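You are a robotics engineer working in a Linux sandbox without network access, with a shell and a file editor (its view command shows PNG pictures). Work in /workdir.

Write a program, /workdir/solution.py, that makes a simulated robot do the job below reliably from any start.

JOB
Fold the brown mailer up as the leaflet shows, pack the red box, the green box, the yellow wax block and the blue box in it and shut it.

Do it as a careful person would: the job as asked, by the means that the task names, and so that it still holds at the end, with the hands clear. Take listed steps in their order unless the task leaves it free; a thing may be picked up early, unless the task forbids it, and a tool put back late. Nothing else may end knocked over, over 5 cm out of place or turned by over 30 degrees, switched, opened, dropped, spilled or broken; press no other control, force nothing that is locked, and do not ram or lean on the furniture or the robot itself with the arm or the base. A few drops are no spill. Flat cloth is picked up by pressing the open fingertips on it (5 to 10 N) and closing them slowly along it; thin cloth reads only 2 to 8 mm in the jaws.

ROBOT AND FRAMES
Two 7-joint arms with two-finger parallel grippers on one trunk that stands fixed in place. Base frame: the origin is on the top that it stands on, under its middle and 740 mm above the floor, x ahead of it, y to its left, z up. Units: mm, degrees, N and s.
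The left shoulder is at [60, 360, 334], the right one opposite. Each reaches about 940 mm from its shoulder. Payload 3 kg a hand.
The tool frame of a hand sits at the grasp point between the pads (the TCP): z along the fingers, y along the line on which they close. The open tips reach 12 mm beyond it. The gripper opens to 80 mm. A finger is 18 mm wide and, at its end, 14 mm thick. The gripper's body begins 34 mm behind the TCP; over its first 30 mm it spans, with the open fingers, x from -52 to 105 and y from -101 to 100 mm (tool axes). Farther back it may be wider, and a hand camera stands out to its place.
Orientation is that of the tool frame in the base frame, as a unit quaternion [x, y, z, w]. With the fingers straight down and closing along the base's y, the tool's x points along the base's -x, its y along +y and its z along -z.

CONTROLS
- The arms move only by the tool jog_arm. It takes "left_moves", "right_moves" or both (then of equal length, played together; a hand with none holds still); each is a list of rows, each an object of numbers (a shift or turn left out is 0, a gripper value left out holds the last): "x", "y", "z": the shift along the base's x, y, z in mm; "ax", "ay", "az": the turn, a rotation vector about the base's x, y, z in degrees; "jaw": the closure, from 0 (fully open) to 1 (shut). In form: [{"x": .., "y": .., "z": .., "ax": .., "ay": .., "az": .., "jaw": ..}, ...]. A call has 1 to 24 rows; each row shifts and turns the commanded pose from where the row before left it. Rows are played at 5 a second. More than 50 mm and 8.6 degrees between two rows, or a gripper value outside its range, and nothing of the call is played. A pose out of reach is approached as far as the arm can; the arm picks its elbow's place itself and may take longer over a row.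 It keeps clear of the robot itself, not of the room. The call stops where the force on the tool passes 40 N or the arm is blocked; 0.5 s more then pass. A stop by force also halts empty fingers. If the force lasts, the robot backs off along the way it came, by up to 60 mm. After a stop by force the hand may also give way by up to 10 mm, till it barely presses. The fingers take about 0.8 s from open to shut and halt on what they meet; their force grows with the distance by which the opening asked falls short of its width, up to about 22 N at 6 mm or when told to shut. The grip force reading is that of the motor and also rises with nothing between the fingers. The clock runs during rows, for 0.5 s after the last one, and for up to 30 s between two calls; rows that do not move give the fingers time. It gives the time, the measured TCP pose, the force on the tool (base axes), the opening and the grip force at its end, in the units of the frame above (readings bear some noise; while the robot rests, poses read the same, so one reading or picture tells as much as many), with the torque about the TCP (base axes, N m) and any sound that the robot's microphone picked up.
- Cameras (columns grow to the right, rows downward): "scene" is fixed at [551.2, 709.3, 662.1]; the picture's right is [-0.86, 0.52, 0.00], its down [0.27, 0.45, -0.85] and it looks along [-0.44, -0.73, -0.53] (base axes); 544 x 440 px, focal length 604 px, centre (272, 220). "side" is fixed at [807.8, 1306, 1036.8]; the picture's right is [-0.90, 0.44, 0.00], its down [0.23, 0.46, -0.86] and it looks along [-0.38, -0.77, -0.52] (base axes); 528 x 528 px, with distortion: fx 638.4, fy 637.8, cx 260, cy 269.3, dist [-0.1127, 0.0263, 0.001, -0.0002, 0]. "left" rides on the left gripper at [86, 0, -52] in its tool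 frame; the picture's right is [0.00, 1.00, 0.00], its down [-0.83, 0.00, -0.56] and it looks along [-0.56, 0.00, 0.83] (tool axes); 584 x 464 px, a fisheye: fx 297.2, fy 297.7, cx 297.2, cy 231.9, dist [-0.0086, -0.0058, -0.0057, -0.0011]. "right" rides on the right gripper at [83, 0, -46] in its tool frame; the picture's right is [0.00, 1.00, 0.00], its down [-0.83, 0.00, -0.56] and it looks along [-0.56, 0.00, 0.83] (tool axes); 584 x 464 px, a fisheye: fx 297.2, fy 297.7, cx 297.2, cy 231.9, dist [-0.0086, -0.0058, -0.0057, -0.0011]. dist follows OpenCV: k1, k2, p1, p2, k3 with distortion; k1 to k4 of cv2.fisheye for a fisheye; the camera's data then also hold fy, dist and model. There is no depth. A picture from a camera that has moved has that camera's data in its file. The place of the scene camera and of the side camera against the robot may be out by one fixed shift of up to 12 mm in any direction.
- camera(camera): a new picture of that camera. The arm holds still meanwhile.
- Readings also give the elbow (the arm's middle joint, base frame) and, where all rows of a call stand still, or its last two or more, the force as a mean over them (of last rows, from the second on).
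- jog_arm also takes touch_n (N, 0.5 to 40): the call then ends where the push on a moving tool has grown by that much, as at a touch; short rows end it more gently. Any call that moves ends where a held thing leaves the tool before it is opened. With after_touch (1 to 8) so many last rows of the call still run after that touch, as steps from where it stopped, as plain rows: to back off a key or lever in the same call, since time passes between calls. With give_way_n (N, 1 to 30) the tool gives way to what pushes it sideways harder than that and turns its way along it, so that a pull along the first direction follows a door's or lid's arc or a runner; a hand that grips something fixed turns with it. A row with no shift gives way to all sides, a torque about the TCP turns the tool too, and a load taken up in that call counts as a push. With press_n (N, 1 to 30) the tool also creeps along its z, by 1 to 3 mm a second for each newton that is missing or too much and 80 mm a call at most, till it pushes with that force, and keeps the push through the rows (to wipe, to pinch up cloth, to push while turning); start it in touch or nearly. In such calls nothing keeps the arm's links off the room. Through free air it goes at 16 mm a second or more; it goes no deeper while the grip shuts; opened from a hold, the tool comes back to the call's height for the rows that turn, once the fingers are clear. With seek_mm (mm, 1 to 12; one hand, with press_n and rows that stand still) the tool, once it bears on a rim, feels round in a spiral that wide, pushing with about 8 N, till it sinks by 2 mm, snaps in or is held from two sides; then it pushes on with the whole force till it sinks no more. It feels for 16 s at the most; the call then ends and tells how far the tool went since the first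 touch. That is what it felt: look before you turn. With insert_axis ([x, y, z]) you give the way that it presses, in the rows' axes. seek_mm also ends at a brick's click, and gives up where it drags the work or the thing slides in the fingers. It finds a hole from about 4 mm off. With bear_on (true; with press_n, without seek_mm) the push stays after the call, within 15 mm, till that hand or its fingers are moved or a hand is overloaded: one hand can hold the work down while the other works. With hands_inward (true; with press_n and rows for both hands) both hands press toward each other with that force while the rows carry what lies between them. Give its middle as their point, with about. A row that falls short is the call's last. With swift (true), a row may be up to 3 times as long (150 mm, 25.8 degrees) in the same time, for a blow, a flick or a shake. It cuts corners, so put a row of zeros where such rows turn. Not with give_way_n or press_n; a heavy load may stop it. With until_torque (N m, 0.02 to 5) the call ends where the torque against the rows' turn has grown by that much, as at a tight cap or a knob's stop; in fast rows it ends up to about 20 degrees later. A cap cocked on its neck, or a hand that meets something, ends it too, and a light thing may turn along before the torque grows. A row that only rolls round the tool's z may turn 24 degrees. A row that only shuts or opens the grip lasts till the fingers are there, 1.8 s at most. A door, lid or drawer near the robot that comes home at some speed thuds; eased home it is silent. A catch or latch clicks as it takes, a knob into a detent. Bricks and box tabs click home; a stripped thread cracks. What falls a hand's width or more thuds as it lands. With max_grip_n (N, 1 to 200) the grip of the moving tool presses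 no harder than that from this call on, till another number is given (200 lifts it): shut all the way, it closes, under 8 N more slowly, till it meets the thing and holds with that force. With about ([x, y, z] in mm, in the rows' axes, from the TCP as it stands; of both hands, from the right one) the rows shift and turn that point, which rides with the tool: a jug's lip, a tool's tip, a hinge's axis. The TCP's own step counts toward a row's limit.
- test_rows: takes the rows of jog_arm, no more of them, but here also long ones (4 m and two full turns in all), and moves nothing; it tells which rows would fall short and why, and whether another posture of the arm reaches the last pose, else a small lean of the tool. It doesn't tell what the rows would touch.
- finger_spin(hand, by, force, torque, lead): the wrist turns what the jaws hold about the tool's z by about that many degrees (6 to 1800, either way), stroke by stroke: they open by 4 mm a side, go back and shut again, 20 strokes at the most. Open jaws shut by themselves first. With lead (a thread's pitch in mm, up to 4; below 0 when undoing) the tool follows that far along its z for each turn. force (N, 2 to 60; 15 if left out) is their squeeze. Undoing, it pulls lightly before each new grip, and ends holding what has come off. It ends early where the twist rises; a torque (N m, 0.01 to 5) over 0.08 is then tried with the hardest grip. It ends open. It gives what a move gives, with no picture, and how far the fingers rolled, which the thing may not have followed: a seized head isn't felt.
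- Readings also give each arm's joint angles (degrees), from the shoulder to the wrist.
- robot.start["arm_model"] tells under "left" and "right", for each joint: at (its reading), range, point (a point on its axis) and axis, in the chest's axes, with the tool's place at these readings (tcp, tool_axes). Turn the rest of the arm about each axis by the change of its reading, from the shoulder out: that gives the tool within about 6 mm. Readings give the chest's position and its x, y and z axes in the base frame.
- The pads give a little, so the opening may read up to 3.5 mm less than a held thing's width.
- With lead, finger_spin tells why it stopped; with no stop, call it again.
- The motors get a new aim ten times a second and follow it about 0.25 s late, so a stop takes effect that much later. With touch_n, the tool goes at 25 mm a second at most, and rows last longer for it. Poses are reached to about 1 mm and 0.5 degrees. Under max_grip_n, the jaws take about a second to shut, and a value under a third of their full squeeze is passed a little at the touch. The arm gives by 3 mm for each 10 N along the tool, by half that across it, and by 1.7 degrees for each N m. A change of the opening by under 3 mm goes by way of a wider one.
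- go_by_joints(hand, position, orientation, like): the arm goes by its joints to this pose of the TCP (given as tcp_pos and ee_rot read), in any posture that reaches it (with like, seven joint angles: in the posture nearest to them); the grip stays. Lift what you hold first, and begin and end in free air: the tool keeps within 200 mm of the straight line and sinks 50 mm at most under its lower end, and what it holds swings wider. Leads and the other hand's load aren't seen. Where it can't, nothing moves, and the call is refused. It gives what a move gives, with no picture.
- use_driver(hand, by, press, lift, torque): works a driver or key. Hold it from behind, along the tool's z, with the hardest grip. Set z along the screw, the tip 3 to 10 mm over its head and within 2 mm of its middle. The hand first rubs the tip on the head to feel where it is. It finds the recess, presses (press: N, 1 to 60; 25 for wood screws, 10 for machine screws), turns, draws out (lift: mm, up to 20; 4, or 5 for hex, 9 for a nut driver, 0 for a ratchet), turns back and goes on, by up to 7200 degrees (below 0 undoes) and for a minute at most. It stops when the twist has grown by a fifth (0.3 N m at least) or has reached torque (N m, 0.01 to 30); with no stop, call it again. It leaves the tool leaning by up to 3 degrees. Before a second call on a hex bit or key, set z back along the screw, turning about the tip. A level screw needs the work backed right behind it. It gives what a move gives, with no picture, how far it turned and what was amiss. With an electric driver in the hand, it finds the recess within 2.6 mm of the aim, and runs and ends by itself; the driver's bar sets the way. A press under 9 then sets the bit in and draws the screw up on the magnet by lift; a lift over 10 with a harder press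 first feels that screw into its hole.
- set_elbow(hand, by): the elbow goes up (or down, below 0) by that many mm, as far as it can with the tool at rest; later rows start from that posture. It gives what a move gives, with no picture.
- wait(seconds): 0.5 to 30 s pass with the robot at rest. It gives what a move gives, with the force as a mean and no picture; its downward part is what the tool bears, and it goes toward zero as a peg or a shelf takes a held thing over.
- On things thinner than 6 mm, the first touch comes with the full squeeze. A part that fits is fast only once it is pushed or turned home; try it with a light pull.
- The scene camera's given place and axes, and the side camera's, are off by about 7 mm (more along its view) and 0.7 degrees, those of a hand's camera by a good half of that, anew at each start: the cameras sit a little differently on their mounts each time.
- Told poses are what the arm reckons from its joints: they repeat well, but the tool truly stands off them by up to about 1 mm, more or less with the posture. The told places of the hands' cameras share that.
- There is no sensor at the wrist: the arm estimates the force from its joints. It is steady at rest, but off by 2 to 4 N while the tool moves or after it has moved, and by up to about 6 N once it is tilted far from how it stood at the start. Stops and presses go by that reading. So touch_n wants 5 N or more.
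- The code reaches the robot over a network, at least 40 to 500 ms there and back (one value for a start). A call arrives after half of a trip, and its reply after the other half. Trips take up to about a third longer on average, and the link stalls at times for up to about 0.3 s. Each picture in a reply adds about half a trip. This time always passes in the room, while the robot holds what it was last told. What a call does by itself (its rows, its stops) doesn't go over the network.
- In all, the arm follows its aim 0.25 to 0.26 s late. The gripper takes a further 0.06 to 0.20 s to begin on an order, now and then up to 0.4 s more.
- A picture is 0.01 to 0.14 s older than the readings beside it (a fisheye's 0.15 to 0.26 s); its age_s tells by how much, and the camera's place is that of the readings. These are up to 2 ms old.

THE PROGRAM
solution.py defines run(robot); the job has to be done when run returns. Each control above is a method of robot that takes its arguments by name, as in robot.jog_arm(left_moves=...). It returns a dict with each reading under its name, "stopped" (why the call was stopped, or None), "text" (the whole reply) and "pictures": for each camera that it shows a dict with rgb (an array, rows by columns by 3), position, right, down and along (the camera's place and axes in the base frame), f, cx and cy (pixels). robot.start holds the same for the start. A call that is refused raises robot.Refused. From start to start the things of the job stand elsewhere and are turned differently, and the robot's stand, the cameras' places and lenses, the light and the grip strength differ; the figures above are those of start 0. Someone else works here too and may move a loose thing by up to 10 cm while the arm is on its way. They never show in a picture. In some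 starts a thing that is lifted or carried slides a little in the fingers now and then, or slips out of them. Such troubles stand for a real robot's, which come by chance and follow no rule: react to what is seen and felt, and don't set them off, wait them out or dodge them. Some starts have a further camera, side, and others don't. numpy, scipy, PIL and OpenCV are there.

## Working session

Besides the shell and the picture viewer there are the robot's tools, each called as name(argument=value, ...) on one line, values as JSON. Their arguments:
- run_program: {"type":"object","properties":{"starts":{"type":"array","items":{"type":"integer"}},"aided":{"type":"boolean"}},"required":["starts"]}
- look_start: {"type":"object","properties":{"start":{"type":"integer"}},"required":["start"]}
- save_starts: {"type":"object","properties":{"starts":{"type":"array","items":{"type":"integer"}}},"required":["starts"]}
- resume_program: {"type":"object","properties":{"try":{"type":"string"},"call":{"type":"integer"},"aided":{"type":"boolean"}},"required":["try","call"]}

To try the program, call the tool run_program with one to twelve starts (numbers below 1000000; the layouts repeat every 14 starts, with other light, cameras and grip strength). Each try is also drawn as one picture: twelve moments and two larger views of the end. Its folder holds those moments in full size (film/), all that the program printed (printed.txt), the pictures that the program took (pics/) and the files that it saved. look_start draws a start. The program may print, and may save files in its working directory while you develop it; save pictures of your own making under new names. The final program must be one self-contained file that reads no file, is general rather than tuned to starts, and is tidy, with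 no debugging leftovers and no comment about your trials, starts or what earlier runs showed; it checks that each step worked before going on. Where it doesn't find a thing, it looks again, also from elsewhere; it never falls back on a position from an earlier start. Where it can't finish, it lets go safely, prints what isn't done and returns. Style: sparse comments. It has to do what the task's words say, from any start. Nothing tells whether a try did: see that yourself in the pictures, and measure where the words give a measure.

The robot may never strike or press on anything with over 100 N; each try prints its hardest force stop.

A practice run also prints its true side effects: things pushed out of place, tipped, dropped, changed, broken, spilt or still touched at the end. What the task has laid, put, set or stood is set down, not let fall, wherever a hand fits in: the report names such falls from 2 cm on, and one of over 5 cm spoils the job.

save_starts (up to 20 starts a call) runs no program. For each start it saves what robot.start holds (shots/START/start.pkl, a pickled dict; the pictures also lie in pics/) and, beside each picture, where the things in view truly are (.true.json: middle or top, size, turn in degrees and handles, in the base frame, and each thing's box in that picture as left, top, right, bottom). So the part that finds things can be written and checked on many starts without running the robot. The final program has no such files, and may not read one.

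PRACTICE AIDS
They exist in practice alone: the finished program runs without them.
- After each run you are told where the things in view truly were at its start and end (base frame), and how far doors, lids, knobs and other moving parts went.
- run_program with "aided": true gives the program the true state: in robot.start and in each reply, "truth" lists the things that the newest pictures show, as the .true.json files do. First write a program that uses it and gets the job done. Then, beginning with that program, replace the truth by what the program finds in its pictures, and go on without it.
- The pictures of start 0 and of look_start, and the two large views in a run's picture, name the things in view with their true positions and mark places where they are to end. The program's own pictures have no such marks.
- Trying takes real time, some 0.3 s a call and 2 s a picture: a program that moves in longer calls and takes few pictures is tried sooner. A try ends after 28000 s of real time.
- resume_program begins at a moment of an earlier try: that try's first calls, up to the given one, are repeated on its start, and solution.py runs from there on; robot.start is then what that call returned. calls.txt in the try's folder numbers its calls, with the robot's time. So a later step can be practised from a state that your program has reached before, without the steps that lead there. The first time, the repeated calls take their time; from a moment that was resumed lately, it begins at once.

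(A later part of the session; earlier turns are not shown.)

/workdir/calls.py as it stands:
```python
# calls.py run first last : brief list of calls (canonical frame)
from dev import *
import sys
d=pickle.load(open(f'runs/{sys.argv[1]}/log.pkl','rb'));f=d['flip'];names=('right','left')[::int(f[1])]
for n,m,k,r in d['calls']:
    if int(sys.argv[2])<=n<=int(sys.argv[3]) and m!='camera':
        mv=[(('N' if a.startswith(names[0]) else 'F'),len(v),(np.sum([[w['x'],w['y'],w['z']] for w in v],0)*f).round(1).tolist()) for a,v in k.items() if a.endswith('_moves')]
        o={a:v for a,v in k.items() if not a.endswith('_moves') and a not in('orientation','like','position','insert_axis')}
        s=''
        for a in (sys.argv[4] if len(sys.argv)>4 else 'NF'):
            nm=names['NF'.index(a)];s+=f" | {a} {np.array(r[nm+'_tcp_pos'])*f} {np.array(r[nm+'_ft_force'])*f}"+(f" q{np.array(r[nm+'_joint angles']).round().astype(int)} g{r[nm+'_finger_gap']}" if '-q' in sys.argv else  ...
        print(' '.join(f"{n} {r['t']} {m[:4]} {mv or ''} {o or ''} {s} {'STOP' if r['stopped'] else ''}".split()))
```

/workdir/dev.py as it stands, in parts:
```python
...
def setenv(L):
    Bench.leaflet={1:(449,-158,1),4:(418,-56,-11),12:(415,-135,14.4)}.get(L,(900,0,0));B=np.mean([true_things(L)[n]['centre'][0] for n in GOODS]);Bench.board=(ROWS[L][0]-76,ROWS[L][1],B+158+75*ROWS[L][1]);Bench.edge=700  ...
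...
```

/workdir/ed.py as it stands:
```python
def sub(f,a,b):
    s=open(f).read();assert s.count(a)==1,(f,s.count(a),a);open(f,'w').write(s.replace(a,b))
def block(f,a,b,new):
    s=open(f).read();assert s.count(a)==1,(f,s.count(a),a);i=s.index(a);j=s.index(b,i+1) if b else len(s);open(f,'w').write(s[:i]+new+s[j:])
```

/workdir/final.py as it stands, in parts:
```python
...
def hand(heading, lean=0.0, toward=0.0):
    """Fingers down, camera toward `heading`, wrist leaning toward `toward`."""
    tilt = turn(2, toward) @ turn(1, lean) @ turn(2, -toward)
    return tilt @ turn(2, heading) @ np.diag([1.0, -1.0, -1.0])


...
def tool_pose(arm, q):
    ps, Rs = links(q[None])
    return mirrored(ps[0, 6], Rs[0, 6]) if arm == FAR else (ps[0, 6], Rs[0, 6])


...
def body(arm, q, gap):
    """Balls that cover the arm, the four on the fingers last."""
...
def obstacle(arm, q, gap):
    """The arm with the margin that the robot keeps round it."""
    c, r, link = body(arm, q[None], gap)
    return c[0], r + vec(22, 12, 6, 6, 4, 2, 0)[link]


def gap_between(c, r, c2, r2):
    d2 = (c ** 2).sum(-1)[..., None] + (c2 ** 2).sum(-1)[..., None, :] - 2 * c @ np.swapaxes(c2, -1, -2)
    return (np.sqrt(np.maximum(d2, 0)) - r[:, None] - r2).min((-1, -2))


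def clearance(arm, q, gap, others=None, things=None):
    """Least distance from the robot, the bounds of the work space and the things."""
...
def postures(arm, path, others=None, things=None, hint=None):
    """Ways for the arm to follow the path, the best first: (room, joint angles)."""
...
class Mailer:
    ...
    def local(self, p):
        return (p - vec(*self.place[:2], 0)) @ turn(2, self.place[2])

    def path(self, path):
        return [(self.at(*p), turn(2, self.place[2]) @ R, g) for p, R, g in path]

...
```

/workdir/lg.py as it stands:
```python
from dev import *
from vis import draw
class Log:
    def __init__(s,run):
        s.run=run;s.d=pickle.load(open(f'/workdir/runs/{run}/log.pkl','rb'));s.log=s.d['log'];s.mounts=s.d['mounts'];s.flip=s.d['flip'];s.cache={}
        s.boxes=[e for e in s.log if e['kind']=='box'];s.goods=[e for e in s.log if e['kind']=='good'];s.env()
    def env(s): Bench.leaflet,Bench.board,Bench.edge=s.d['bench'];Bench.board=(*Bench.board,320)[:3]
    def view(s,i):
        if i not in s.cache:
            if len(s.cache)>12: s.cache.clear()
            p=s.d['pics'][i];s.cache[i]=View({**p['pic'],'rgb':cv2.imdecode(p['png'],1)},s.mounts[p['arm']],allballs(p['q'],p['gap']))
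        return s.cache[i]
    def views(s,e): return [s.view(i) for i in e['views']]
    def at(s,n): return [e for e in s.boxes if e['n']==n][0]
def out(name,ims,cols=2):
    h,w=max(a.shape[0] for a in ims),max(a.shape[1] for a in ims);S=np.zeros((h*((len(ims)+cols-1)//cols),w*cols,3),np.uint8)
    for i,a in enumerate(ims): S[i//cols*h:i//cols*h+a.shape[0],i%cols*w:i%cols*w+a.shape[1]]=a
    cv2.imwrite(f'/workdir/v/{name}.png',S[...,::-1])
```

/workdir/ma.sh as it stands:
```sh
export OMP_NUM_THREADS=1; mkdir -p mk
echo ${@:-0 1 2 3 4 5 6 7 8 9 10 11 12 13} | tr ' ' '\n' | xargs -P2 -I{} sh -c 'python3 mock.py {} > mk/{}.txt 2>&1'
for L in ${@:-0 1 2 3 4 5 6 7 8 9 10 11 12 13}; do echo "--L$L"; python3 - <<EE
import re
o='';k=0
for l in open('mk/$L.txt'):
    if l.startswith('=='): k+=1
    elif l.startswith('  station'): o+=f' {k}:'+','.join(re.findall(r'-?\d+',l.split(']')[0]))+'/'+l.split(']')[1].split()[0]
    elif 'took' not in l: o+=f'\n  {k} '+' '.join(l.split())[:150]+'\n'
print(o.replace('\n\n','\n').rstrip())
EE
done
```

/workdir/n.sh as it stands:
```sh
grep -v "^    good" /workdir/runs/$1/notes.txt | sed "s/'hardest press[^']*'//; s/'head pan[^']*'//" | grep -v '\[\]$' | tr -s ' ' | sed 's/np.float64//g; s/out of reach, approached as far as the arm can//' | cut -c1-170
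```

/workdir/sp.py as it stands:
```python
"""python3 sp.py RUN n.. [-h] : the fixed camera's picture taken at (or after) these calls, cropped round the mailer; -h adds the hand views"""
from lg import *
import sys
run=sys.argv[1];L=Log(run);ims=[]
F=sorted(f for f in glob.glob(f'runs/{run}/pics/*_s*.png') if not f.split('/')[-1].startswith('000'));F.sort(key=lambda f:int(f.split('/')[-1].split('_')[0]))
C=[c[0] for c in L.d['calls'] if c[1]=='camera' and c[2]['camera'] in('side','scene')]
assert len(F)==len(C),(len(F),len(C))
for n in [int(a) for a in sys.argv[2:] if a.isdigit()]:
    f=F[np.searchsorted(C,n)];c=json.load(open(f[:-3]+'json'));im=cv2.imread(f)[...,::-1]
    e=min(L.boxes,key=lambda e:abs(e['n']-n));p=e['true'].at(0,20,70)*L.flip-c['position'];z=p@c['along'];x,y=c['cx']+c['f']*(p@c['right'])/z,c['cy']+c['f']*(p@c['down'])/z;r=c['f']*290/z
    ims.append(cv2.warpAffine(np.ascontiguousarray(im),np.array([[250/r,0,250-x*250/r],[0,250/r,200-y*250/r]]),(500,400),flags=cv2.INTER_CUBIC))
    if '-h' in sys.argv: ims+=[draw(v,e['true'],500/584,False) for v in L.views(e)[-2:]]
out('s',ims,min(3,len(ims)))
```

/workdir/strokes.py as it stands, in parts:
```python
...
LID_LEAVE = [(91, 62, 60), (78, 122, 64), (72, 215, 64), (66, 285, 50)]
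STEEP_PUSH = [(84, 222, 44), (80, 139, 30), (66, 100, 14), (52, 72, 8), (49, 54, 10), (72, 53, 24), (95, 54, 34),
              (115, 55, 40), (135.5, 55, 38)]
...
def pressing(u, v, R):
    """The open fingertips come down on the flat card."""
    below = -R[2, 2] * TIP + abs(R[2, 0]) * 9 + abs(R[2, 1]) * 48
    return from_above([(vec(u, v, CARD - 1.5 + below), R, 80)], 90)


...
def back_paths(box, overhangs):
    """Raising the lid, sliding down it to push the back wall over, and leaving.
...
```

```bash
cd /workdir && cat > t.py <<'E'
from dev import *
import strokes
def test(L,place,rows):
    setenv(L);strokes.STEEP_PUSH[:]=rows
    b=Mailer(*place,{'back':33,'lid':8});hold=pressing(-8,-50,hand(-90,7,-90))
    w=postures(FAR,b.path(hold));o=obstacle(FAR,w[0][1][-1],3)
    up,push,leave=back_paths(b,False);P=b.path(up+push+leave);ways=postures(NEAR,P,o)
    if not ways: print(L,'none');return
    room,tr=ways[0];print(L,place,'room',round(w[0][0]),round(room))
    if '-v' in sys.argv:
      for q in tr:
        c,r,l=body(NEAR,q[None],40);sl=(np.minimum(q-LOW,HIGH-q)*vec(2,2,2,6,2,2,2)).min();g=gap_between(c,r+8*(l<6),*o)[0];cl=clearance(NEAR,q[None],40)[0]
        if min(sl,g,cl)<14: print('   ',b.local(tool_pose(NEAR,q)[0]).round(),q.round(),'slack',round(sl),'other',round(g),'env',round(cl))
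import sys
for rows in ([(84,222,44),(82,139,36),(77,91,28),(72,66,26),(72,55,26),(95,55,34),(115,55,40),(135.5,55,38)],
  [(84,222,44),(80,139,30),(66,100,14),(52,72,8),(49,54,10),(72,53,24),(95,54,34),(115,55,40),(135.5,55,38)],
  [(84,222,44),(78,139,34),(62,100,20),(50,72,14),(48,54,16),(72,53,26),(95,54,34),(115,55,40),(135.5,55,38)]):
    for L,pl in ((4,(190,-155,-96)),(12,(190,-155,-88))): test(L,pl,rows)
E
python3 t.py -v
```

```text
4 (190, -155, -96) room 18 3
    [-25. 271. 150.] [ 26.   5.  -0. 142.   6.  40.  27.] slack 145 other 58 env 3
    [-25. 262. 143.] [ 26.   4.  -0. 144.   6.  38.  27.] slack 142 other 58 env 6
12 (190, -155, -88) room 15 17
4 (190, -155, -96) room 18 3
    [-25. 271. 150.] [-16.   6.  41. 143.  -0.  39.  31.] slack 145 other 49 env 3
    [-25. 262. 143.] [-16.   6.  41. 144.  -0.  38.  32.] slack 142 other 49 env 6
    [-25. 118.  67.] [  -1.    6.   40.  164.    6.   17. -141.] slack 61 other 9 env 44
    [-25. 110.  51.] [  -0.   11.   37.  163.    2.   15. -139.] slack 63 other 3 env 38
12 (190, -155, -88) room 15 5
    [-25. 118.  67.] [  89.    8.  -41.  161.   32.   22. -164.] slack 81 other 8 env 56
    [-25. 110.  51.] [  86.   12.  -36.  159.   41.   23. -171.] slack 76 other 5 env 50
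4 (190, -155, -96) room 18 3
    [-25. 271. 150.] [ 26.   5.  -0. 142.   6.  40.  27.] slack 145 other 58 env 3
    [-25. 262. 143.] [ 26.   4.  -0. 144.   6.  38.  27.] slack 142 other 58 env 6
12 (190, -155, -88) room 15 17
```

```bash
cd /workdir && cat > t.py <<'E'
from ed import *
sub('strokes.py','(80, 139, 30), (66, 100, 14), (52, 72, 8), (49, 54, 10), (72, 53, 24)','(78, 139, 34), (62, 100, 20), (50, 72, 14), (48, 54, 16), (72, 53, 26)')
E
python3 t.py && time ./ma.sh 4 12 2 9 2>&1 | tail -40
```

```text
  3 way [([210.0, -120.0, 78.0], 5)]
  3 steered [ 192.2 -111. 72. ]
 3:214,-132,72/7.7 4:250,-161,94/12.0 6:205,0,102/7.3
  6 way [([205.0, 0.0, 102.0], 1)]
  6 way [([205.0, 0.0, 102.0], 1)]
 7:267,-131,106/11.9 8:260,-108,112/10.0 9:265,-101,88/12.0 10:238,-45,-86/7.4
  19 The mailer is folded, packed and shut.
  19 1043.2 475
--L12
 2:70,-140,-88/11.1 2:125,-150,-88/12.0 2:182,-155,-88/10.4 3:255,-161,78/7.7
  3 way [([239.0, -149.0, 68.0], 4), ([255.0, -161.0, 78.0], 2)]
  3 steered [ 181.5 -155. -35.4]
  3 way [([237.0, -148.0, 69.0], 4), ([255.0, -161.0, 78.0], 2)]
  3 steered [ 235.1 -159.4 72. ]
  3 way [([255.0, -161.0, 78.0], 2)]
  3 steered [ 235.1 -159.4 72. ]
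 3:255,-169,72/5.0 4:265,-180,100/9.2
  4 plan F 0 [263.4 -18. 112. ] 4
  4 MOCK tight 181 F 1 23 [271.9 -66.6 42. ] [ 63. 23. 0. 140. -0. 17. -106.] {'other': 1}
  4 MOCK tight 183 F 0 23 [263.4 -18. 112. ] [ 61. 6. 0. 151. -0. 23. -108.] {'other': 0}
 5:280,-180,94/12.0 6:250,-53,96/4.7
  6 plan N 0 [ 246.4 -217.5 107.1] 5
 7:260,-105,112/12.0 9:265,-101,88/12.0 10:223,-60,-86/6.8
  19 plan F 0 [304.4 15.9 58. ] 7
  19 The mailer is folded, packed and shut.
  19 1032.4 473
--L2
 2:248,-165,71/12.0 3:225,-130,222/12.0 4:280,-195,88/12.0 6:287,-30,126/12.0 7:260,-105,112/12.0 9:265,-101,88/12.0 10:238,-45,-86/7.4
  12 MOCK tight 240 N -5 47 [ -0.7 194.6 120.6] [ 31. 43. 65. 127. -69. 43. 62.] {'trunk': -5}
  12 plan N 2 [ 1.1 204.9 61.5] -5
  12 MOCK tight 244 N -5 47 [ -0.7 194.4 121.6] [ 31. 43. 65. 127. -68. 43. 62.] {'trunk': -5}
  19 The mailer is folded, packed and shut.
  19 817.6 370
--L9
 2:241,-165,95/12.0 3:225,-130,222/12.0 4:280,-187,88/12.0 6:287,-30,126/12.0 7:260,-105,112/12.0 9:265,-101,88/12.0 10:238,-45,-86/7.4
  12 MOCK tight 240 N 3 41 [ 0.2 174.4 116.6] [ 24. 45. 68. 133. -90. 39. 75.] {'trunk': 3}
  12 plan N 6 [ 2.7 194.8 60.2] 3
  12 MOCK tight 244 N 3 41 [ 0.2 174.1 117.5] [ 24. 45. 68. 133. -89. 38. 74.] {'trunk': 3}
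  19 The mailer is folded, packed and shut.
  19 818.6 371
real	3m51.489s
user	6m41.267s
sys	0m2.138s
```

run_program(starts=[32,43,54,30], aided=true)

```text
start 32: the program ran to its end; ended at 1675 s after 894 calls; force stops 2, the hardest at 40 N; side effects: none; picture: runs/079_start32/film.png
truly, at the start (base frame, mm): brown mailer middle [50.0, 169.0, 2.0], turned -84.0 degrees; red box middle [141.0, -206.0, 22.0], turned -87.0 degrees; brown mailer inside top [54.0, 170.0, 3.0], turned -84.0 degrees; green box middle [209.0, -203.0, 22.0], turned -87.0 degrees; yellow wax block middle [10.0, -212.0, 21.0], turned -87.0 degrees; blue box middle [74.0, -209.0, 21.0], turned -87.0 degrees; mailer leaflet middle [522.0, 81.0, 133.0], turned -79.0 degrees; teal t-shirt middle [426.0, -388.0, 35.0], its own corners (two of the hem, then the upper outer ends) [[431.0, -307.0, 2.0], [449.0, -383.0, 1.0], [328.0, -404.0, 1.0], [499.0, -327.0, 3.0]], the middle of its top edge [374.0, -480.0, 2.0], 17% lying open; yellow cloth middle [338.0, -612.0, 13.0], its own corners [[389.0, -664.0, 5.0], [432.0, -559.0, 1.0], [262.0, -519.0, 1.0], [246.0, -716.0, 1.0]], 40% lying open; red towel middle [125.0, -609.0, 19.0], its own corners [[29.0, -660.0, 18.0], [54.0, -528.0, 3.0], [64.0, -531.0, 18.0], [149.0, -681.0, 41.0]], 29% lying open; brown mailer right lid wing middle [252.0, 75.0, 2.0], turned to 0.0 degrees (shut 90.0, open 0.0); brown mailer tuck flap middle [329.0, 199.0, 2.0], turned to -0.0 degrees (shut 90.0, open 0.0)
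truly, at the end (base frame, mm): brown mailer right wall top middle [219.0, -54.0, 64.0], turned to 93.6 degrees (shut 90.0, open 0.0); brown mailer right lid wing middle [219.0, -46.0, 39.0], turned to 89.0 degrees (shut 90.0, open 0.0); brown mailer back wall middle [290.0, 41.0, 33.0], turned to 91.2 degrees (shut 90.0, open 0.0); brown mailer lid middle [227.0, 46.0, 62.0], turned to 90.9 degrees (shut 90.0, open 0.0); brown mailer right outer wall middle [218.0, -57.0, 33.0], turned to 89.6 degrees (shut 90.0, open 0.0); brown mailer right inner wall middle [219.0, -50.0, 33.0], turned to 85.7 degrees (shut 90.0, open 0.0); brown mailer right front ear middle [181.0, -50.0, 34.0], turned to 89.5 degrees (shut 90.0, open 0.0); brown mailer left wall top middle [236.0, 146.0, 65.0], turned to 90.8 degrees (shut 90.0, open 0.0); brown mailer front wall middle [161.0, 52.0, 33.0], turned to 85.7 degrees (shut 90.0, open 0.0); brown mailer tuck flap middle [166.0, 51.0, 32.0], turned to 88.6 degrees (shut 90.0, open 0.0); mailer leaflet middle [531.0, 82.0, 133.0], turned -80.0 degrees; brown mailer left lid wing middle [235.0, 138.0, 39.0], turned to 89.0 degrees (shut 90.0, open 0.0); brown mailer left inner wall middle [235.0, 142.0, 33.0], turned to 88.5 degrees (shut 90.0, open 0.0); brown mailer left front ear middle [198.0, 149.0, 34.0], turned to 89.5 degrees (shut 90.0, open 0.0); brown mailer left outer wall middle [236.0, 149.0, 33.0], turned to 89.6 degrees (shut 90.0, open 0.0); order board middle [104.0, -207.0, 6.0], turned -87.0 degrees
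truly, parts that move: brown mailer right lid wing turns from 90 (shut) to 0 (open) degrees: 0 at the start, -1.8 to 139.1 on the way, 89 at the end; brown mailer tuck flap turns from 90 (shut) to 0 (open) degrees: -0 at the start, -3.1 to 107.5 on the way, 88.6 at the end; brown mailer lid turns from 90 (shut) to 0 (open) degrees: 0 at the start, -34.9 to 90.9 on the way, 90.9 at the end; brown mailer left lid wing turns from 90 (shut) to 0 (open) degrees: 0 at the start, 0 to 138.1 on the way, 89 at the end; brown mailer back wall turns from 90 (shut) to 0 (open) degrees: -0 at the start, -0 to 134.3 on the way, 91.2 at the end; brown mailer right back ear turns from 90 (shut) to 0 (open) degrees: 0 at the start, -0.5 to 142.7 on the way, 89.6 at the end; brown mailer left back ear turns from 90 (shut) to 0 (open) degrees: 0 at the start, -0.4 to 142.2 on the way, 89.5 at the end; brown mailer right outer wall turns from 90 (shut) to 0 (open) degrees: 0 at the start, 0 to 90.7 on the way, 89.6 at the end
While surveying the bench, neither the leaflet nor the bench's edge is seen ahead; trying again.
While bending the lid, the lid panel is bent by 20 degrees; trying again.
While bending the lid, the lid panel is bent by 21 degrees; trying again.
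While bending the lid, the lid panel is bent by 21 degrees; trying again.
The mailer is folded, packed and shut.

start 43: the program ran to its end; ended at 1905 s after 850 calls; force stops 2, the hardest at 40 N; side effects: none; picture: runs/079_start43/film.png
truly, at the start (base frame, mm): brown mailer middle [134.0, 179.0, 2.0], turned -81.0 degrees; red box middle [200.0, -151.0, 22.0], turned -92.0 degrees; brown mailer inside top [138.0, 179.0, 3.0], turned -81.0 degrees; green box middle [268.0, -153.0, 22.0], turned -92.0 degrees; yellow wax block middle [69.0, -147.0, 21.0], turned -92.0 degrees; blue box middle [134.0, -149.0, 21.0], turned -92.0 degrees; mailer leaflet middle [548.0, 160.0, 133.0], turned -91.0 degrees; teal t-shirt middle [476.0, -338.0, 35.0], its own corners (two of the hem, then the upper outer ends) [[481.0, -257.0, 2.0], [499.0, -333.0, 1.0], [378.0, -354.0, 1.0], [549.0, -277.0, 3.0]], the middle of its top edge [424.0, -430.0, 2.0], 17% lying open; brown mailer tuck flap middle [411.0, 222.0, 2.0], turned to -0.0 degrees (shut 90.0, open 0.0); brown mailer lid middle [322.0, 208.0, 2.0], turned to 0.0 degrees (shut 90.0, open 0.0); yellow cloth middle [388.0, -562.0, 13.0], its own corners [[439.0, -614.0, 5.0], [482.0, -509.0, 1.0], [312.0, -469.0, 1.0], [296.0, -666.0, 1.0]], 40% lying open; brown mailer right lid wing middle [341.0, 94.0, 2.0], turned to 0.0 degrees (shut 90.0, open 0.0); brown mailer left lid wing middle [305.0, 322.0, 2.0], turned to 0.0 degrees (shut 90.0, open 0.0)
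truly, at the end (base frame, mm): brown mailer right wall top middle [228.0, -48.0, 64.0], turned to 93.1 degrees (shut 90.0, open 0.0); brown mailer right lid wing middle [228.0, -40.0, 39.0], turned to 89.0 degrees (shut 90.0, open 0.0); brown mailer lid middle [236.0, 52.0, 62.0], turned to 90.9 degrees (shut 90.0, open 0.0); brown mailer back wall middle [299.0, 46.0, 33.0], turned to 91.2 degrees (shut 90.0, open 0.0); brown mailer right outer wall middle [227.0, -52.0, 33.0], turned to 89.6 degrees (shut 90.0, open 0.0); brown mailer right inner wall middle [228.0, -44.0, 33.0], turned to 86.2 degrees (shut 90.0, open 0.0); brown mailer right front ear middle [190.0, -45.0, 34.0], turned to 89.5 degrees (shut 90.0, open 0.0); brown mailer left wall top middle [244.0, 151.0, 65.0], turned to 79.4 degrees (shut 90.0, open 0.0); brown mailer front wall middle [170.0, 57.0, 33.0], turned to 85.7 degrees (shut 90.0, open 0.0); brown mailer tuck flap middle [175.0, 57.0, 32.0], turned to 88.6 degrees (shut 90.0, open 0.0); brown mailer left lid wing middle [244.0, 144.0, 39.0], turned to 89.1 degrees (shut 90.0, open 0.0); brown mailer left inner wall middle [244.0, 148.0, 35.0], turned to 99.8 degrees (shut 90.0, open 0.0); brown mailer left front ear middle [207.0, 155.0, 34.0], turned to 89.5 degrees (shut 90.0, open 0.0); order board middle [164.0, -150.0, 6.0], turned -92.0 degrees; brown mailer left outer wall middle [245.0, 155.0, 33.0], turned to 89.7 degrees (shut 90.0, open 0.0); mailer leaflet middle [564.0, 159.0, 133.0], turned -92.0 degrees
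truly, parts that move: brown mailer tuck flap turns from 90 (shut) to 0 (open) degrees: -0 at the start, -1.8 to 107.6 on the way, 88.6 at the end; brown mailer lid turns from 90 (shut) to 0 (open) degrees: 0 at the start, -31.8 to 90.9 on the way, 90.9 at the end; brown mailer right lid wing turns from 90 (shut) to 0 (open) degrees: 0 at the start, -1.2 to 135.3 on the way, 89 at the end; brown mailer left lid wing turns from 90 (shut) to 0 (open) degrees: 0 at the start, 0 to 143.8 on the way, 89.1 at the end; brown mailer right inner wall turns from 90 (shut) to 0 (open) degrees: 0 at the start, 0 to 115.5 on the way, 86.2 at the end; brown mailer right wall top turns from 90 (shut) to 0 (open) degrees: 0 at the start, 0 to 98.7 on the way, 93.1 at the end; brown mailer right back ear turns from 90 (shut) to 0 (open) degrees: 0 at the start, -1.5 to 144.5 on the way, 89.6 at the end; brown mailer back wall turns from 90 (shut) to 0 (open) degrees: -0 at the start, -0 to 135.1 on the way, 91.2 at the end
While rolling a side wall in, the left arm stopped in row 13 (left hand): the arm was blocked (forearm on something outside); the commanded pose is now the measured one; trying again.
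While packing the red box, the red box isn't in the hand; trying again.
The mailer is folded, packed and shut.

start 54: the program ran to its end; ended at 1464 s after 765 calls; force stops 0; side effects: none; picture: runs/079_start54/film.png
truly, at the start (base frame, mm): brown mailer middle [42.0, 193.0, 2.0], turned -92.0 degrees; red box middle [151.0, -174.0, 22.0], turned -81.0 degrees; brown mailer inside top [46.0, 193.0, 3.0], turned -92.0 degrees; green box middle [218.0, -163.0, 22.0], turned -81.0 degrees; yellow wax block middle [21.0, -195.0, 21.0], turned -81.0 degrees; blue box middle [85.0, -184.0, 21.0], turned -81.0 degrees; mailer leaflet middle [506.0, 105.0, 133.0], turned -105.0 degrees; teal t-shirt middle [426.0, -388.0, 35.0], its own corners (two of the hem, then the upper outer ends) [[431.0, -307.0, 2.0], [449.0, -383.0, 1.0], [328.0, -404.0, 1.0], [499.0, -327.0, 3.0]], the middle of its top edge [374.0, -480.0, 2.0], 17% lying open; brown mailer tuck flap middle [322.0, 183.0, 2.0], turned to -0.0 degrees (shut 90.0, open 0.0); yellow cloth middle [338.0, -612.0, 13.0], its own corners [[389.0, -664.0, 5.0], [432.0, -559.0, 1.0], [262.0, -519.0, 1.0], [246.0, -716.0, 1.0]], 40% lying open; brown mailer right lid wing middle [229.0, 71.0, 2.0], turned to 0.0 degrees (shut 90.0, open 0.0); brown mailer lid middle [232.0, 186.0, 2.0], turned to 0.0 degrees (shut 90.0, open 0.0); brown mailer left lid wing middle [237.0, 302.0, 2.0], turned to 0.0 degrees (shut 90.0, open 0.0); brown mailer back wall middle [138.0, 190.0, 2.0], turned to -0.0 degrees (shut 90.0, open 0.0)
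truly, at the end (base frame, mm): brown mailer right wall top middle [199.0, -52.0, 64.0], turned to 93.0 degrees (shut 90.0, open 0.0); brown mailer right lid wing middle [199.0, -44.0, 39.0], turned to 89.0 degrees (shut 90.0, open 0.0); brown mailer back wall middle [272.0, 41.0, 33.0], turned to 91.2 degrees (shut 90.0, open 0.0); brown mailer lid middle [210.0, 48.0, 62.0], turned to 90.9 degrees (shut 90.0, open 0.0); brown mailer right inner wall middle [199.0, -48.0, 33.0], turned to 86.3 degrees (shut 90.0, open 0.0); brown mailer right outer wall middle [198.0, -55.0, 33.0], turned to 89.6 degrees (shut 90.0, open 0.0); brown mailer right front ear middle [161.0, -48.0, 34.0], turned to 89.5 degrees (shut 90.0, open 0.0); brown mailer left wall top middle [220.0, 147.0, 65.0], turned to 79.3 degrees (shut 90.0, open 0.0); brown mailer front wall middle [143.0, 55.0, 33.0], turned to 85.6 degrees (shut 90.0, open 0.0); brown mailer tuck flap middle [148.0, 54.0, 32.0], turned to 88.6 degrees (shut 90.0, open 0.0); brown mailer left lid wing middle [219.0, 139.0, 39.0], turned to 89.1 degrees (shut 90.0, open 0.0); mailer leaflet middle [518.0, 102.0, 133.0], turned -103.0 degrees; brown mailer left inner wall middle [220.0, 143.0, 35.0], turned to 100.0 degrees (shut 90.0, open 0.0); brown mailer left front ear middle [183.0, 151.0, 34.0], turned to 89.5 degrees (shut 90.0, open 0.0); brown mailer left outer wall middle [221.0, 151.0, 33.0], turned to 89.7 degrees (shut 90.0, open 0.0); order board middle [115.0, -184.0, 6.0], turned -82.0 degrees
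truly, parts that move: brown mailer tuck flap turns from 90 (shut) to 0 (open) degrees: -0 at the start, -3.3 to 104.6 on the way, 88.6 at the end; brown mailer right lid wing turns from 90 (shut) to 0 (open) degrees: 0 at the start, -1.6 to 137.1 on the way, 89 at the end; brown mailer lid turns from 90 (shut) to 0 (open) degrees: 0 at the start, -39 to 90.9 on the way, 90.9 at the end; brown mailer left lid wing turns from 90 (shut) to 0 (open) degrees: 0 at the start, -1.3 to 140.4 on the way, 89.1 at the end; brown mailer back wall turns from 90 (shut) to 0 (open) degrees: -0 at the start, -0 to 134.9 on the way, 91.2 at the end; brown mailer left back ear turns from 90 (shut) to 0 (open) degrees: 0 at the start, -1.3 to 142.1 on the way, 89.6 at the end; brown mailer right back ear turns from 90 (shut) to 0 (open) degrees: 0 at the start, -80.3 to 140.3 on the way, 89.6 at the end; brown mailer right outer wall turns from 90 (shut) to 0 (open) degrees: 0 at the start, -1.1 to 91.5 on the way, 89.6 at the end
While bending the wings, the left arm finds no free way; trying again.
The mailer is folded, packed and shut.

start 30: the program ran to its end; ended at 1249 s after 630 calls; force stops 9, the hardest at 48 N; side effects: none; picture: runs/079_start30/film.png
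truly, at the start (base frame, mm): brown mailer middle [174.0, -150.0, 2.0], turned 71.0 degrees; red box middle [69.0, 198.0, 22.0], turned 80.0 degrees; brown mailer inside top [170.0, -148.0, 3.0], turned 71.0 degrees; green box middle [2.0, 210.0, 22.0], turned 80.0 degrees; yellow wax block middle [199.0, 175.0, 21.0], turned 80.0 degrees; blue box middle [135.0, 187.0, 21.0], turned 80.0 degrees; brown mailer right front ear middle [305.0, -59.0, 2.0], turned to -0.0 degrees (shut 90.0, open 0.0)
truly, at the end (base frame, mm): brown mailer middle [204.0, -60.0, 2.0], turned -88.0 degrees; red box middle [195.0, 3.0, 13.0], turned 3.0 degrees; green box middle [203.0, -34.0, 13.0], turned 2.0 degrees; yellow wax block middle [208.0, -71.0, 12.0], turned 3.0 degrees; brown mailer left lid wing middle [247.0, 39.0, 128.0], turned to 78.5 degrees (shut 90.0, open 0.0); brown mailer tuck flap middle [251.0, -58.0, 204.0], turned to 59.5 degrees (shut 90.0, open 0.0); brown mailer left wall top middle [200.0, 40.0, 65.0], turned to 82.6 degrees (shut 90.0, open 0.0); brown mailer lid middle [274.0, -57.0, 127.0], turned to 3.6 degrees (shut 90.0, open 0.0); brown mailer left outer wall middle [200.0, 43.0, 33.0], turned to 89.6 degrees (shut 90.0, open 0.0); brown mailer right lid wing middle [255.0, -157.0, 128.0], turned to 73.2 degrees (shut 90.0, open 0.0); order board middle [106.0, 192.0, 6.0], turned 80.0 degrees
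truly, parts that move: brown mailer right front ear turns from 90 (shut) to 0 (open) degrees: -0 at the start, -23.9 to 142.3 on the way, 89.5 at the end; brown mailer front wall turns from 90 (shut) to 0 (open) degrees: 0 at the start, 0 to 144.9 on the way, 86.1 at the end; brown mailer left front ear turns from 90 (shut) to 0 (open) degrees: -0 at the start, -22.8 to 141.2 on the way, 89.5 at the end; brown mailer right outer wall turns from 90 (shut) to 0 (open) degrees: 0 at the start, 0 to 90.4 on the way, 89.6 at the end; brown mailer right wall top turns from 90 (shut) to 0 (open) degrees: 0 at the start, 0 to 95 on the way, 94.9 at the end; brown mailer left outer wall turns from 90 (shut) to 0 (open) degrees: 0 at the start, 0 to 90.5 on the way, 89.6 at the end; brown mailer right inner wall turns from 90 (shut) to 0 (open) degrees: 0 at the start, 0 to 116.6 on the way, 85.4 at the end; brown mailer back wall turns from 90 (shut) to 0 (open) degrees: -0 at the start, -0.3 to 136.6 on the way, 85.5 at the end
While bending the lid, the right arm stopped in row 7 (right hand): the force on the tool passed its limit at 42 N (the readings are from after the stop); the commanded pose is now the measured one; trying again.
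While bending the lid, the right arm stopped in row 6 (right hand): the force on the tool passed its limit at 44 N (the readings are from after the stop); the commanded pose is now the measured one; trying again.
While bending the lid, the right arm stopped in row 8 (right hand): the force on the tool passed its limit at 46 N (the readings are from after the stop); the commanded pose is now the measured one; trying again.
Stopped: the left arm finds no free way. Not done: bending the lid, shutting the lid.
```

```bash
cd /workdir; ./n.sh 079_start30 | sed -n '/== turning/,$p' | grep -v "confirm\|saw 0" | cut -c1-150 | head -60; N=$(grep "== bending the lid" runs/079_start30/notes.txt | awk '{print $NF}'); python3 calls.py 079_start30 $((N+3)) $((N+16)) N -q | cut -c1-200
```

```text
== turning the mailer for packing 333
#340 t722 pinch/steer/bring [ 264. -114. 87.] 
 saw [ 2.5 -1.7 -0.6] 0.76
#348 t739 unpinch/steer/bring/turn_round [238. -47. -86.] 
 saw [-1.8 1.1 0.8] 0.65
== packing the red box 352
#368 t775 approach/pack [238. -47. -86.] 
 saw [-0.2 -1. 0.5] 0.67
== packing the green box 376
#391 t808 approach/pack [238. -47. -86.] 
 saw [ 0.1 -0.8 0.4] 0.66
== packing the yellow wax block 399
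#414 t840 approach/pack [238. -47. -86.] 
== packing the blue box 422
#435 t868 approach/pack [238. -47. -86.] 
== bending the wings 443
#452 t894 approach/bend_wings [238. -47. -86.] 
#458 t901 approach/bend_wings [238. -47. -86.] 
#462 t915 held [241. -47. -85.] wing+=100
 N [ 83.2 32. 159. ] err [-0.4 0.1 -0.3] F [-0.9 1.8 -2.3] q [-13 -56 78 166 67 56 10] gap 2.6
 F [-141.4 80.3 154.6] err [-0.2 -0.2 0.4] F [ 1.5 -2.4 0.6] q [ 45 -12 0 164 22 27 -60] gap 2.7
#466 t927 held [240. -49. -85.] wing+=53 wing-=99
 N [123. 42.7 157.8] err [-0.1 -0.3 -0.7] F [-0.1 -3.5 -1.4] q [-12 -46 66 171 67 49 -48] gap 2.6
 F [-83.4 30.2 159.1] err [-0.2 0.1 0.2] F [0.2 2.7 0.6] q [ 19 -12 43 160 7 29 70] gap 2.7
#472 t933 check_wings/bend_wings [239. -48. -85.] wing-=52
== bending the tuck flap 472
#480 t946 approach/bend_tuck [239. -48. -85.] 
 saw [ 0.4 -0.1 -0.3] 0.67
#484 t960 held [239. -47. -85.] lid=-8 tuck=59
 N [ -0.4 64.4 215.3] err [0.2 0.4 3.8] F [-0.6 0.1 12.2] q [ 44 -18 15 162 -81 32 36] gap 2.7
#489 t965 bend_tuck [238. -47. -85.] lid=-4 tuck=30
 saw [ 0.4 -1.5 -0.7] tuck=-6 0.76
#496 t973 approach/bend_tuck [238. -47. -85.] 
#500 t988 held [238. -47. -85.] tuck=102
 N [ -0.4 -15.8 130.3] err [-0.8 0.3 1.4] F [-1.8 1.4 3.8] q [ 47 -9 14 166 -57 18 21] gap 0.0
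#505 t993 bend_tuck [238. -47. -85.] tuck=60
== folding the wings in 505
#512 t1003 approach/squeeze_wings [238. -47. -85.] 
#518 t1014 approach/squeeze_wings [238. -47. -85.] 
#522 t1030 held [231. -47. -85.] lid=-8 wing+=137 wing-=140
 N [ 83.2 73.9 159.7] err [0.3 0.2 0.1] F [-2.5 -1.5 1.8] q [ 20 -9 5 162 72 52 59] gap 25.8
 F [-82.6 75.4 159.3] err [ 0.3 -0.2 -0.2] F [ 1.7 -0.3 0.6] q [ 36 -6 7 159 94 40 61] gap 26.5
#527 t1034 check_wings/squeeze_wings [232. -47. -86.] lid=-4 wing+=76 wing-=79
== bending the lid 527
#536 t1051 approach/bend_lid [232. -47. -86.] 
 ! 539 jog_arm ['stopped in row 20 (right hand): force at 47 N']
 ! 540 jog_arm ['stopped in row 6 (right hand): force at 43 N']
 ! 541 jog_arm ['stopped in row 7 (right hand): force at 42 N']
WITHDRAW the right arm stopped in row 7 (right hand): the force on the tool passed its limit at 42 N (the readings are from after the stop); the comma
#562 t1094 find_mailer [224. -51. -87.] lid=4 rim+=94 inner+=86 rim-=82 inner-=98
 saw [ 0.4 -1. 0.3] back=4 lid=-6 0.73
#568 t1116 approach/bend_lid [224. -51. -87.] 
 saw [-0.3 -1. -0.1] back=4 lid=-6 0.75
 ! 571 jog_arm ['stopped in row 19 (right hand): force at 48 N']
 ! 572 jog_arm ['stopped in row 6 (right hand): force at 45 N']
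 ! 573 jog_arm ['stopped in row 6 (right hand): force at 44 N']
WITHDRAW the right arm stopped in row 6 (right hand): the force on the tool passed its limit at 44 N (the readings are from after the stop); the comma
#594 t1159 find_mailer [211. -56. -88.] wing+=75
#600 t1176 approach/bend_lid [211. -56. -88.] 
 ! 603 jog_arm ['stopped in row 15 (right hand): force at 42 N']
530 1047.2 go_b {'hand': 'right'} | N [330.3 -87.3 253.4] [-0.3 -0.8 0.1] q[ 40 -21 0 153 19 51 -28] g29.1
531 1048.5 go_b {'hand': 'right'} | N [347.6 -39.5 223.9] [-1.8 0.6 1. ] q[ 46 -10 2 148 0 42 -46] g29.1
532 1050.0 jog_ [('N', 2, [0.0, 0.0, -0.0])] | N [347.8 -39.4 223.8] [-1.4 0.5 1.3] q[ 46 -10 2 148 0 42 -46] g0.0
533 1051.1 wait {'seconds': 0.5} | N [347.8 -39.4 223.8] [-1.3 0.5 0.9] q[ 46 -10 2 148 0 42 -46] g0.0
537 1056.3 jog_ [('N', 11, [-0.1, 0.0, -69.0])] | N [347.3 -39.1 155.7] [-2.3 0. 2.6] q[ 46 -1 2 150 0 31 -46] g0.0
538 1058.1 jog_ [('N', 6, [-3.0, -0.2, -6.0])] | N [346.1 -39. 154. ] [ 0.3 -4.2 13. ] q[ 46 -1 2 151 1 30 -47] g0.0
539 1062.6 jog_ [('N', 22, [-81.3, -5.7, -31.7])] | N [281.1 -40.5 145.9] [-3.3 -2.5 12.1] q[ 49 -6 6 158 4 28 -42] g0.0 STOP
540 1064.5 jog_ [('N', 10, [-17.4, -4.6, -29.3])] | N [277. -40.4 146.7] [-1.5 1.3 6.5] q[ 49 -6 7 159 3 27 -40] g0.0 STOP
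541 1066.4 jog_ [('N', 11, [-13.3, -4.7, -30.1])] | N [279.6 -40.1 147.4] [-3.3 1.6 7.6] q[ 49 -6 7 158 4 28 -42] g0.0 STOP
542 1069.8 jog_ [('N', 14, [65.4, 0.7, 0.9])] | N [346.9 -39.4 153.5] [ 1.3 -1.6 19.1] q[ 44 -1 4 150 2 30 -47] g0.0
543 1070.7 jog_ [('F', 1, [0.0, 0.0, 0.0])] {'max_grip_n': 200} | N [346.9 -39.3 153.5] [ 1.3 -1.5 19.3] q[ 44 -1 4 150 2 30 -47] g0.0
```

```bash
cd /workdir && ./n.sh 079_start32 | sed -n '/== folding the wings/,$p' | grep -v "confirm\|saw 0" | cut -c1-150 | head -50; for r in 32 43 54; do echo == $r; ./n.sh 079_start$r | grep "^ !\|WITHD\|^bench\| back_wall \[" | grep -v click | cut -c1-170; done
```

```text
== folding the wings in 711
#718 t1335 approach/squeeze_wings [239. -45. -85.] 
#724 t1345 approach/squeeze_wings [239. -45. -85.] 
#728 t1360 held [237. -46. -85.] lid=-8 wing+=138 wing-=139
 N [ 83.1 78.6 159.7] err [ 0.1 -0.6 0.4] F [-1.1 -4.4 2.3] q [ 19 -7 5 160 69 54 61] gap 26.1
 F [-82.6 75.8 159.1] err [ 0.1 -0.2 -0.4] F [-0.6 0.3 0.2] q [ 33 -5 8 158 91 42 63] gap 26.1
#733 t1364 check_wings/squeeze_wings [237. -45. -85.] lid=-6 wing+=80 wing-=81
== bending the lid 733
#742 t1380 approach/bend_lid [237. -45. -85.] 
#747 t1402 held [237. -45. -85.] lid=56 rim+=91 wing+=88 rim-=95 wing-=88
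 N [ -0.9 31. 118.1] err [0. 0.9 1.4] F [0. 0.7 4.5] q [ 50 -1 7 160 0 21 -39] gap 0.0
#752 t1406 bend_lid [236. -46. -85.] lid=21 inner+=88 wing+=80 wing-=81
WITHDRAW the lid panel is bent by 20 degrees
#772 t1431 find_mailer [236. -46. -85.] inner-=85
#778 t1450 approach/bend_lid [236. -46. -85.] 
#783 t1470 held [235. -46. -85.] lid=56 wing+=88 wing-=88
 N [ 0.3 30.7 117.5] err [ 0.5 -0.2 0.8] F [-1. 1. 2.9] q [ 52 -2 5 160 1 21 -39] gap 0.0
#788 t1474 bend_lid [234. -46. -85.] lid=21 wing+=80 wing-=81
WITHDRAW the lid panel is bent by 21 degrees
#808 t1499 find_mailer [234. -46. -85.] 
#814 t1519 approach/bend_lid [234. -46. -85.] 
#819 t1539 held [233. -46. -85.] lid=56 wing+=88 wing-=88
 N [ -0.4 30.7 117.8] err [0.3 0.4 1.1] F [-1.3 -1.4 3.2] q [ 53 -2 4 160 0 22 -38] gap 0.0
#824 t1542 bend_lid [233. -46. -85.] lid=21 wing+=80 wing-=81
WITHDRAW the lid panel is bent by 21 degrees
#844 t1567 find_mailer [233. -46. -85.] 
#850 t1587 approach/bend_lid [233. -46. -85.] 
#855 t1607 held [233. -46. -85.] lid=57 wing+=88 wing-=88
 N [ -0.7 30. 117.8] err [-0.2 0.6 1.1] F [-0.4 -1.1 4.1] q [ 53 -2 4 160 0 21 -38] gap 0.0
#860 t1610 bend_lid [232. -46. -85.] lid=22 wing+=80 wing-=81
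== shutting the lid 860
#868 t1623 approach/shut [232. -46. -85.] 
#875 t1634 approach/shut [232. -46. -85.] 
#880 t1647 held [232. -46. -85.] lid=64 tuck=108 wing-=88
 N [-24.7 -11.1 98.1] err [ 0.4 -0.3 1.3] F [-4.7 -1.7 6. ] q [ 64 2 -1 162 -18 14 -14] gap 79.9
 F [-69.2 87.1 57.1] err [-0.2 -0.1 -0.9] F [ 1. -0.5 -2.2] q [ 37 18 4 149 99 43 -162] gap 0.0
#884 t1663 held [227. -46. -85.] back=91 lid=91 tuck=89
 N [-24.7 -29.7 77.1] err [-1. 0. 0.] F [-0.9 -1.5 1.2] q [ 62 5 4 162 -2 12 -26] gap 79.9
 F [-69.1 86.8 57.1] err [0. 0. 0.] F [-2.1 -0.5 -0.1] q [ 37 18 4 149 100 43 -162] gap 0.0
#890 t1667 shut [227. -46. -85.] 
 saw [-0.7 -0.4 0. ] front=5 tuck=-15 0.86
WITHDRAW None
== 32
WITHDRAW neither the leaflet nor the bench's edge is seen ahead
bench ((431.0), (-56.0), (-11.363934135233633)) ((137.43575894862508), (-0.047398777397428454), (260.88244831473895)) 700.0 [ 52.3 -169.4 -96.1] [-3.4 2.4 4.7 -0.3 0.1 0.
 ! 130 jog_arm ['stopped in row 8 (right hand): force at 40 N']
 ! 131 jog_arm ['stopped in row 4 (right hand): force at 40 N']
#212 t423 back_wall [ 192. -158. -93.] back=77
 ! 481 jog_arm ['stopped in row 16 (left hand): the held thing left the tool']
WITHDRAW the lid panel is bent by 20 degrees
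WITHDRAW the lid panel is bent by 21 degrees
WITHDRAW the lid panel is bent by 21 degrees
WITHDRAW None
== 43
bench ((454.0), (-170.0), (1.6365770416167182)) ((68.39119845254253), (0.032448535521254845), (323.6948991355895)) 700.0 [ 134.7 -178.9 -98.8] [4.2 0.1 6.3 0.1 0.2 0.2] [
 ! 71 jog_arm ['stopped in row 5 (right hand): force at 40 N']
 ! 110 jog_arm ['stopped in row 17 (right hand): force at 40 N']
#215 t484 back_wall [ 208. -179. -101.] back=77
 ! 459 jog_arm ['the left forearm leant on something, up to 39 N', 'stopped in row 13 (left hand): the arm was blocked (forearm on something outside)']
WITHDRAW the left arm stopped in row 13 (left hand): the arm was blocked (forearm on something outside); the commanded pose is now the measured one
 ! 512 jog_arm ['the left forearm leant on something, up to 4 N']
 ! 516 jog_arm ['the left forearm leant on something, up to 4 N']
 ! 600 jog_arm ['stopped in row 5 (left hand): the held thing left the tool']
WITHDRAW the red box isn't in the hand
WITHDRAW None
== 54
bench ((415.0), (-138.0), (15.13136991165132)) ((122.51400407405086), (-0.16085711266342698), (259.0369290013264)) 700.0 [ 42.8 -192.5 -88. ] [ 0.5 1.6 -8.6 -0.2 0.6 -0. 
#184 t364 back_wall [ 181. -159. -86.] back=77
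WITHDRAW the left arm finds no free way
WITHDRAW None
```

```bash
cd /workdir && for r in 074_start17 075_start22 076_start28 076_start40 078_start33 078_start35 078_start43 079_start32 079_start43 079_start54 079_start30; do echo -n "$r: "; ./n.sh $r | grep "^#" | grep -o "front=1[0-9][0-9]\|front_wall .*front=[0-9]*\|[fb]e+=1[0-9][0-9]\| ears .*[fb]e+=[0-9]*\|side_wall .*outer+=[0-9]*" | sed 's/.* //' | tr '\n' ' '; echo -n " || "; ./n.sh $r | sed -n '/== folding the wings/,/== shutting/p' | grep "^#.*\(held\|check_w\| bend_lid\)" | head -4 | grep -o "wing.=[0-9]*\|lid=[0-9]\+" | sed 's/wing//' | tr '\n' ' '; echo; done; python3 sp.py 079_start30 522 527 562 -h
```

```text
074_start17: front=142 front=85 fe+=142 fe+=83 be+=141 be+=82 outer+=49  || +=139 -=138 +=82 -=81 lid=55 +=88 -=88 lid=31 +=82 -=81 
075_start22: front=144 front=86 fe+=143 fe+=83 be+=133 be+=77 outer+=49  || +=139 -=139 +=81 -=81 lid=52 +=88 -=88 lid=28 +=81 -=81 
076_start28: front= front=145 front=86 fe+=143 fe+=83 be+=138 be+=80 outer+=49  || +=139 -=138 +=81 -=81 lid=54 +=88 -=88 lid=31 +=81 -=81 
076_start40: front=22 front=145 front=86 fe+=141 fe+=82 be+=142 be+=83 outer+=48 outer+=52  || +=140 -=136 +=81 -=79 lid=56 +=88 -=88 lid=31 +=81 -=80 
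078_start33: front=144 front=86 fe+=142 fe+=83 be+=140 be+=82 outer+=49  || +=138 -=140 +=81 -=82 lid=54 +=88 -=88 lid=30 +=81 -=83 
078_start35: front=144 front=86 fe+=141 fe+=82 be+=140 be+=81 outer+=48  || +=139 -=139 +=81 -=81 lid=55 +=88 -=88 lid=30 +=81 -=81 
078_start43: front=24 front=144 front=86 fe+=142 fe+=83 be+=145 be+=85 outer+=49  || +=138 -=138 +=81 -=80 lid=52 +=88 -=88 lid=30 +=84 -=83 
079_start32: front=24 front=145 front=86 fe+=144 fe+=84 be+=142 be+=83 outer+=50  || +=138 -=139 +=80 -=81 lid=56 +=88 -=88 lid=21 +=80 -=81 
079_start43: front=25 front=145 front=87 fe+=142 fe+=83 be+=142 be+=83 outer+=49  || +=144 -=135 +=85 -=79 lid=55 +=88 -=88 lid=27 +=85 -=79 
079_start54: front=22 front=145 front=86 fe+=142 fe+=83 be+=141 be+=82 outer+=49  || +=140 -=137 +=82 -=80 lid=56 +=88 -=88 lid=25 +=82 -=80 
079_start30: front=145 front=86 fe+=142 fe+=83 be+=142 be+=83 outer+=48  || +=137 -=140 +=76 -=79 
```

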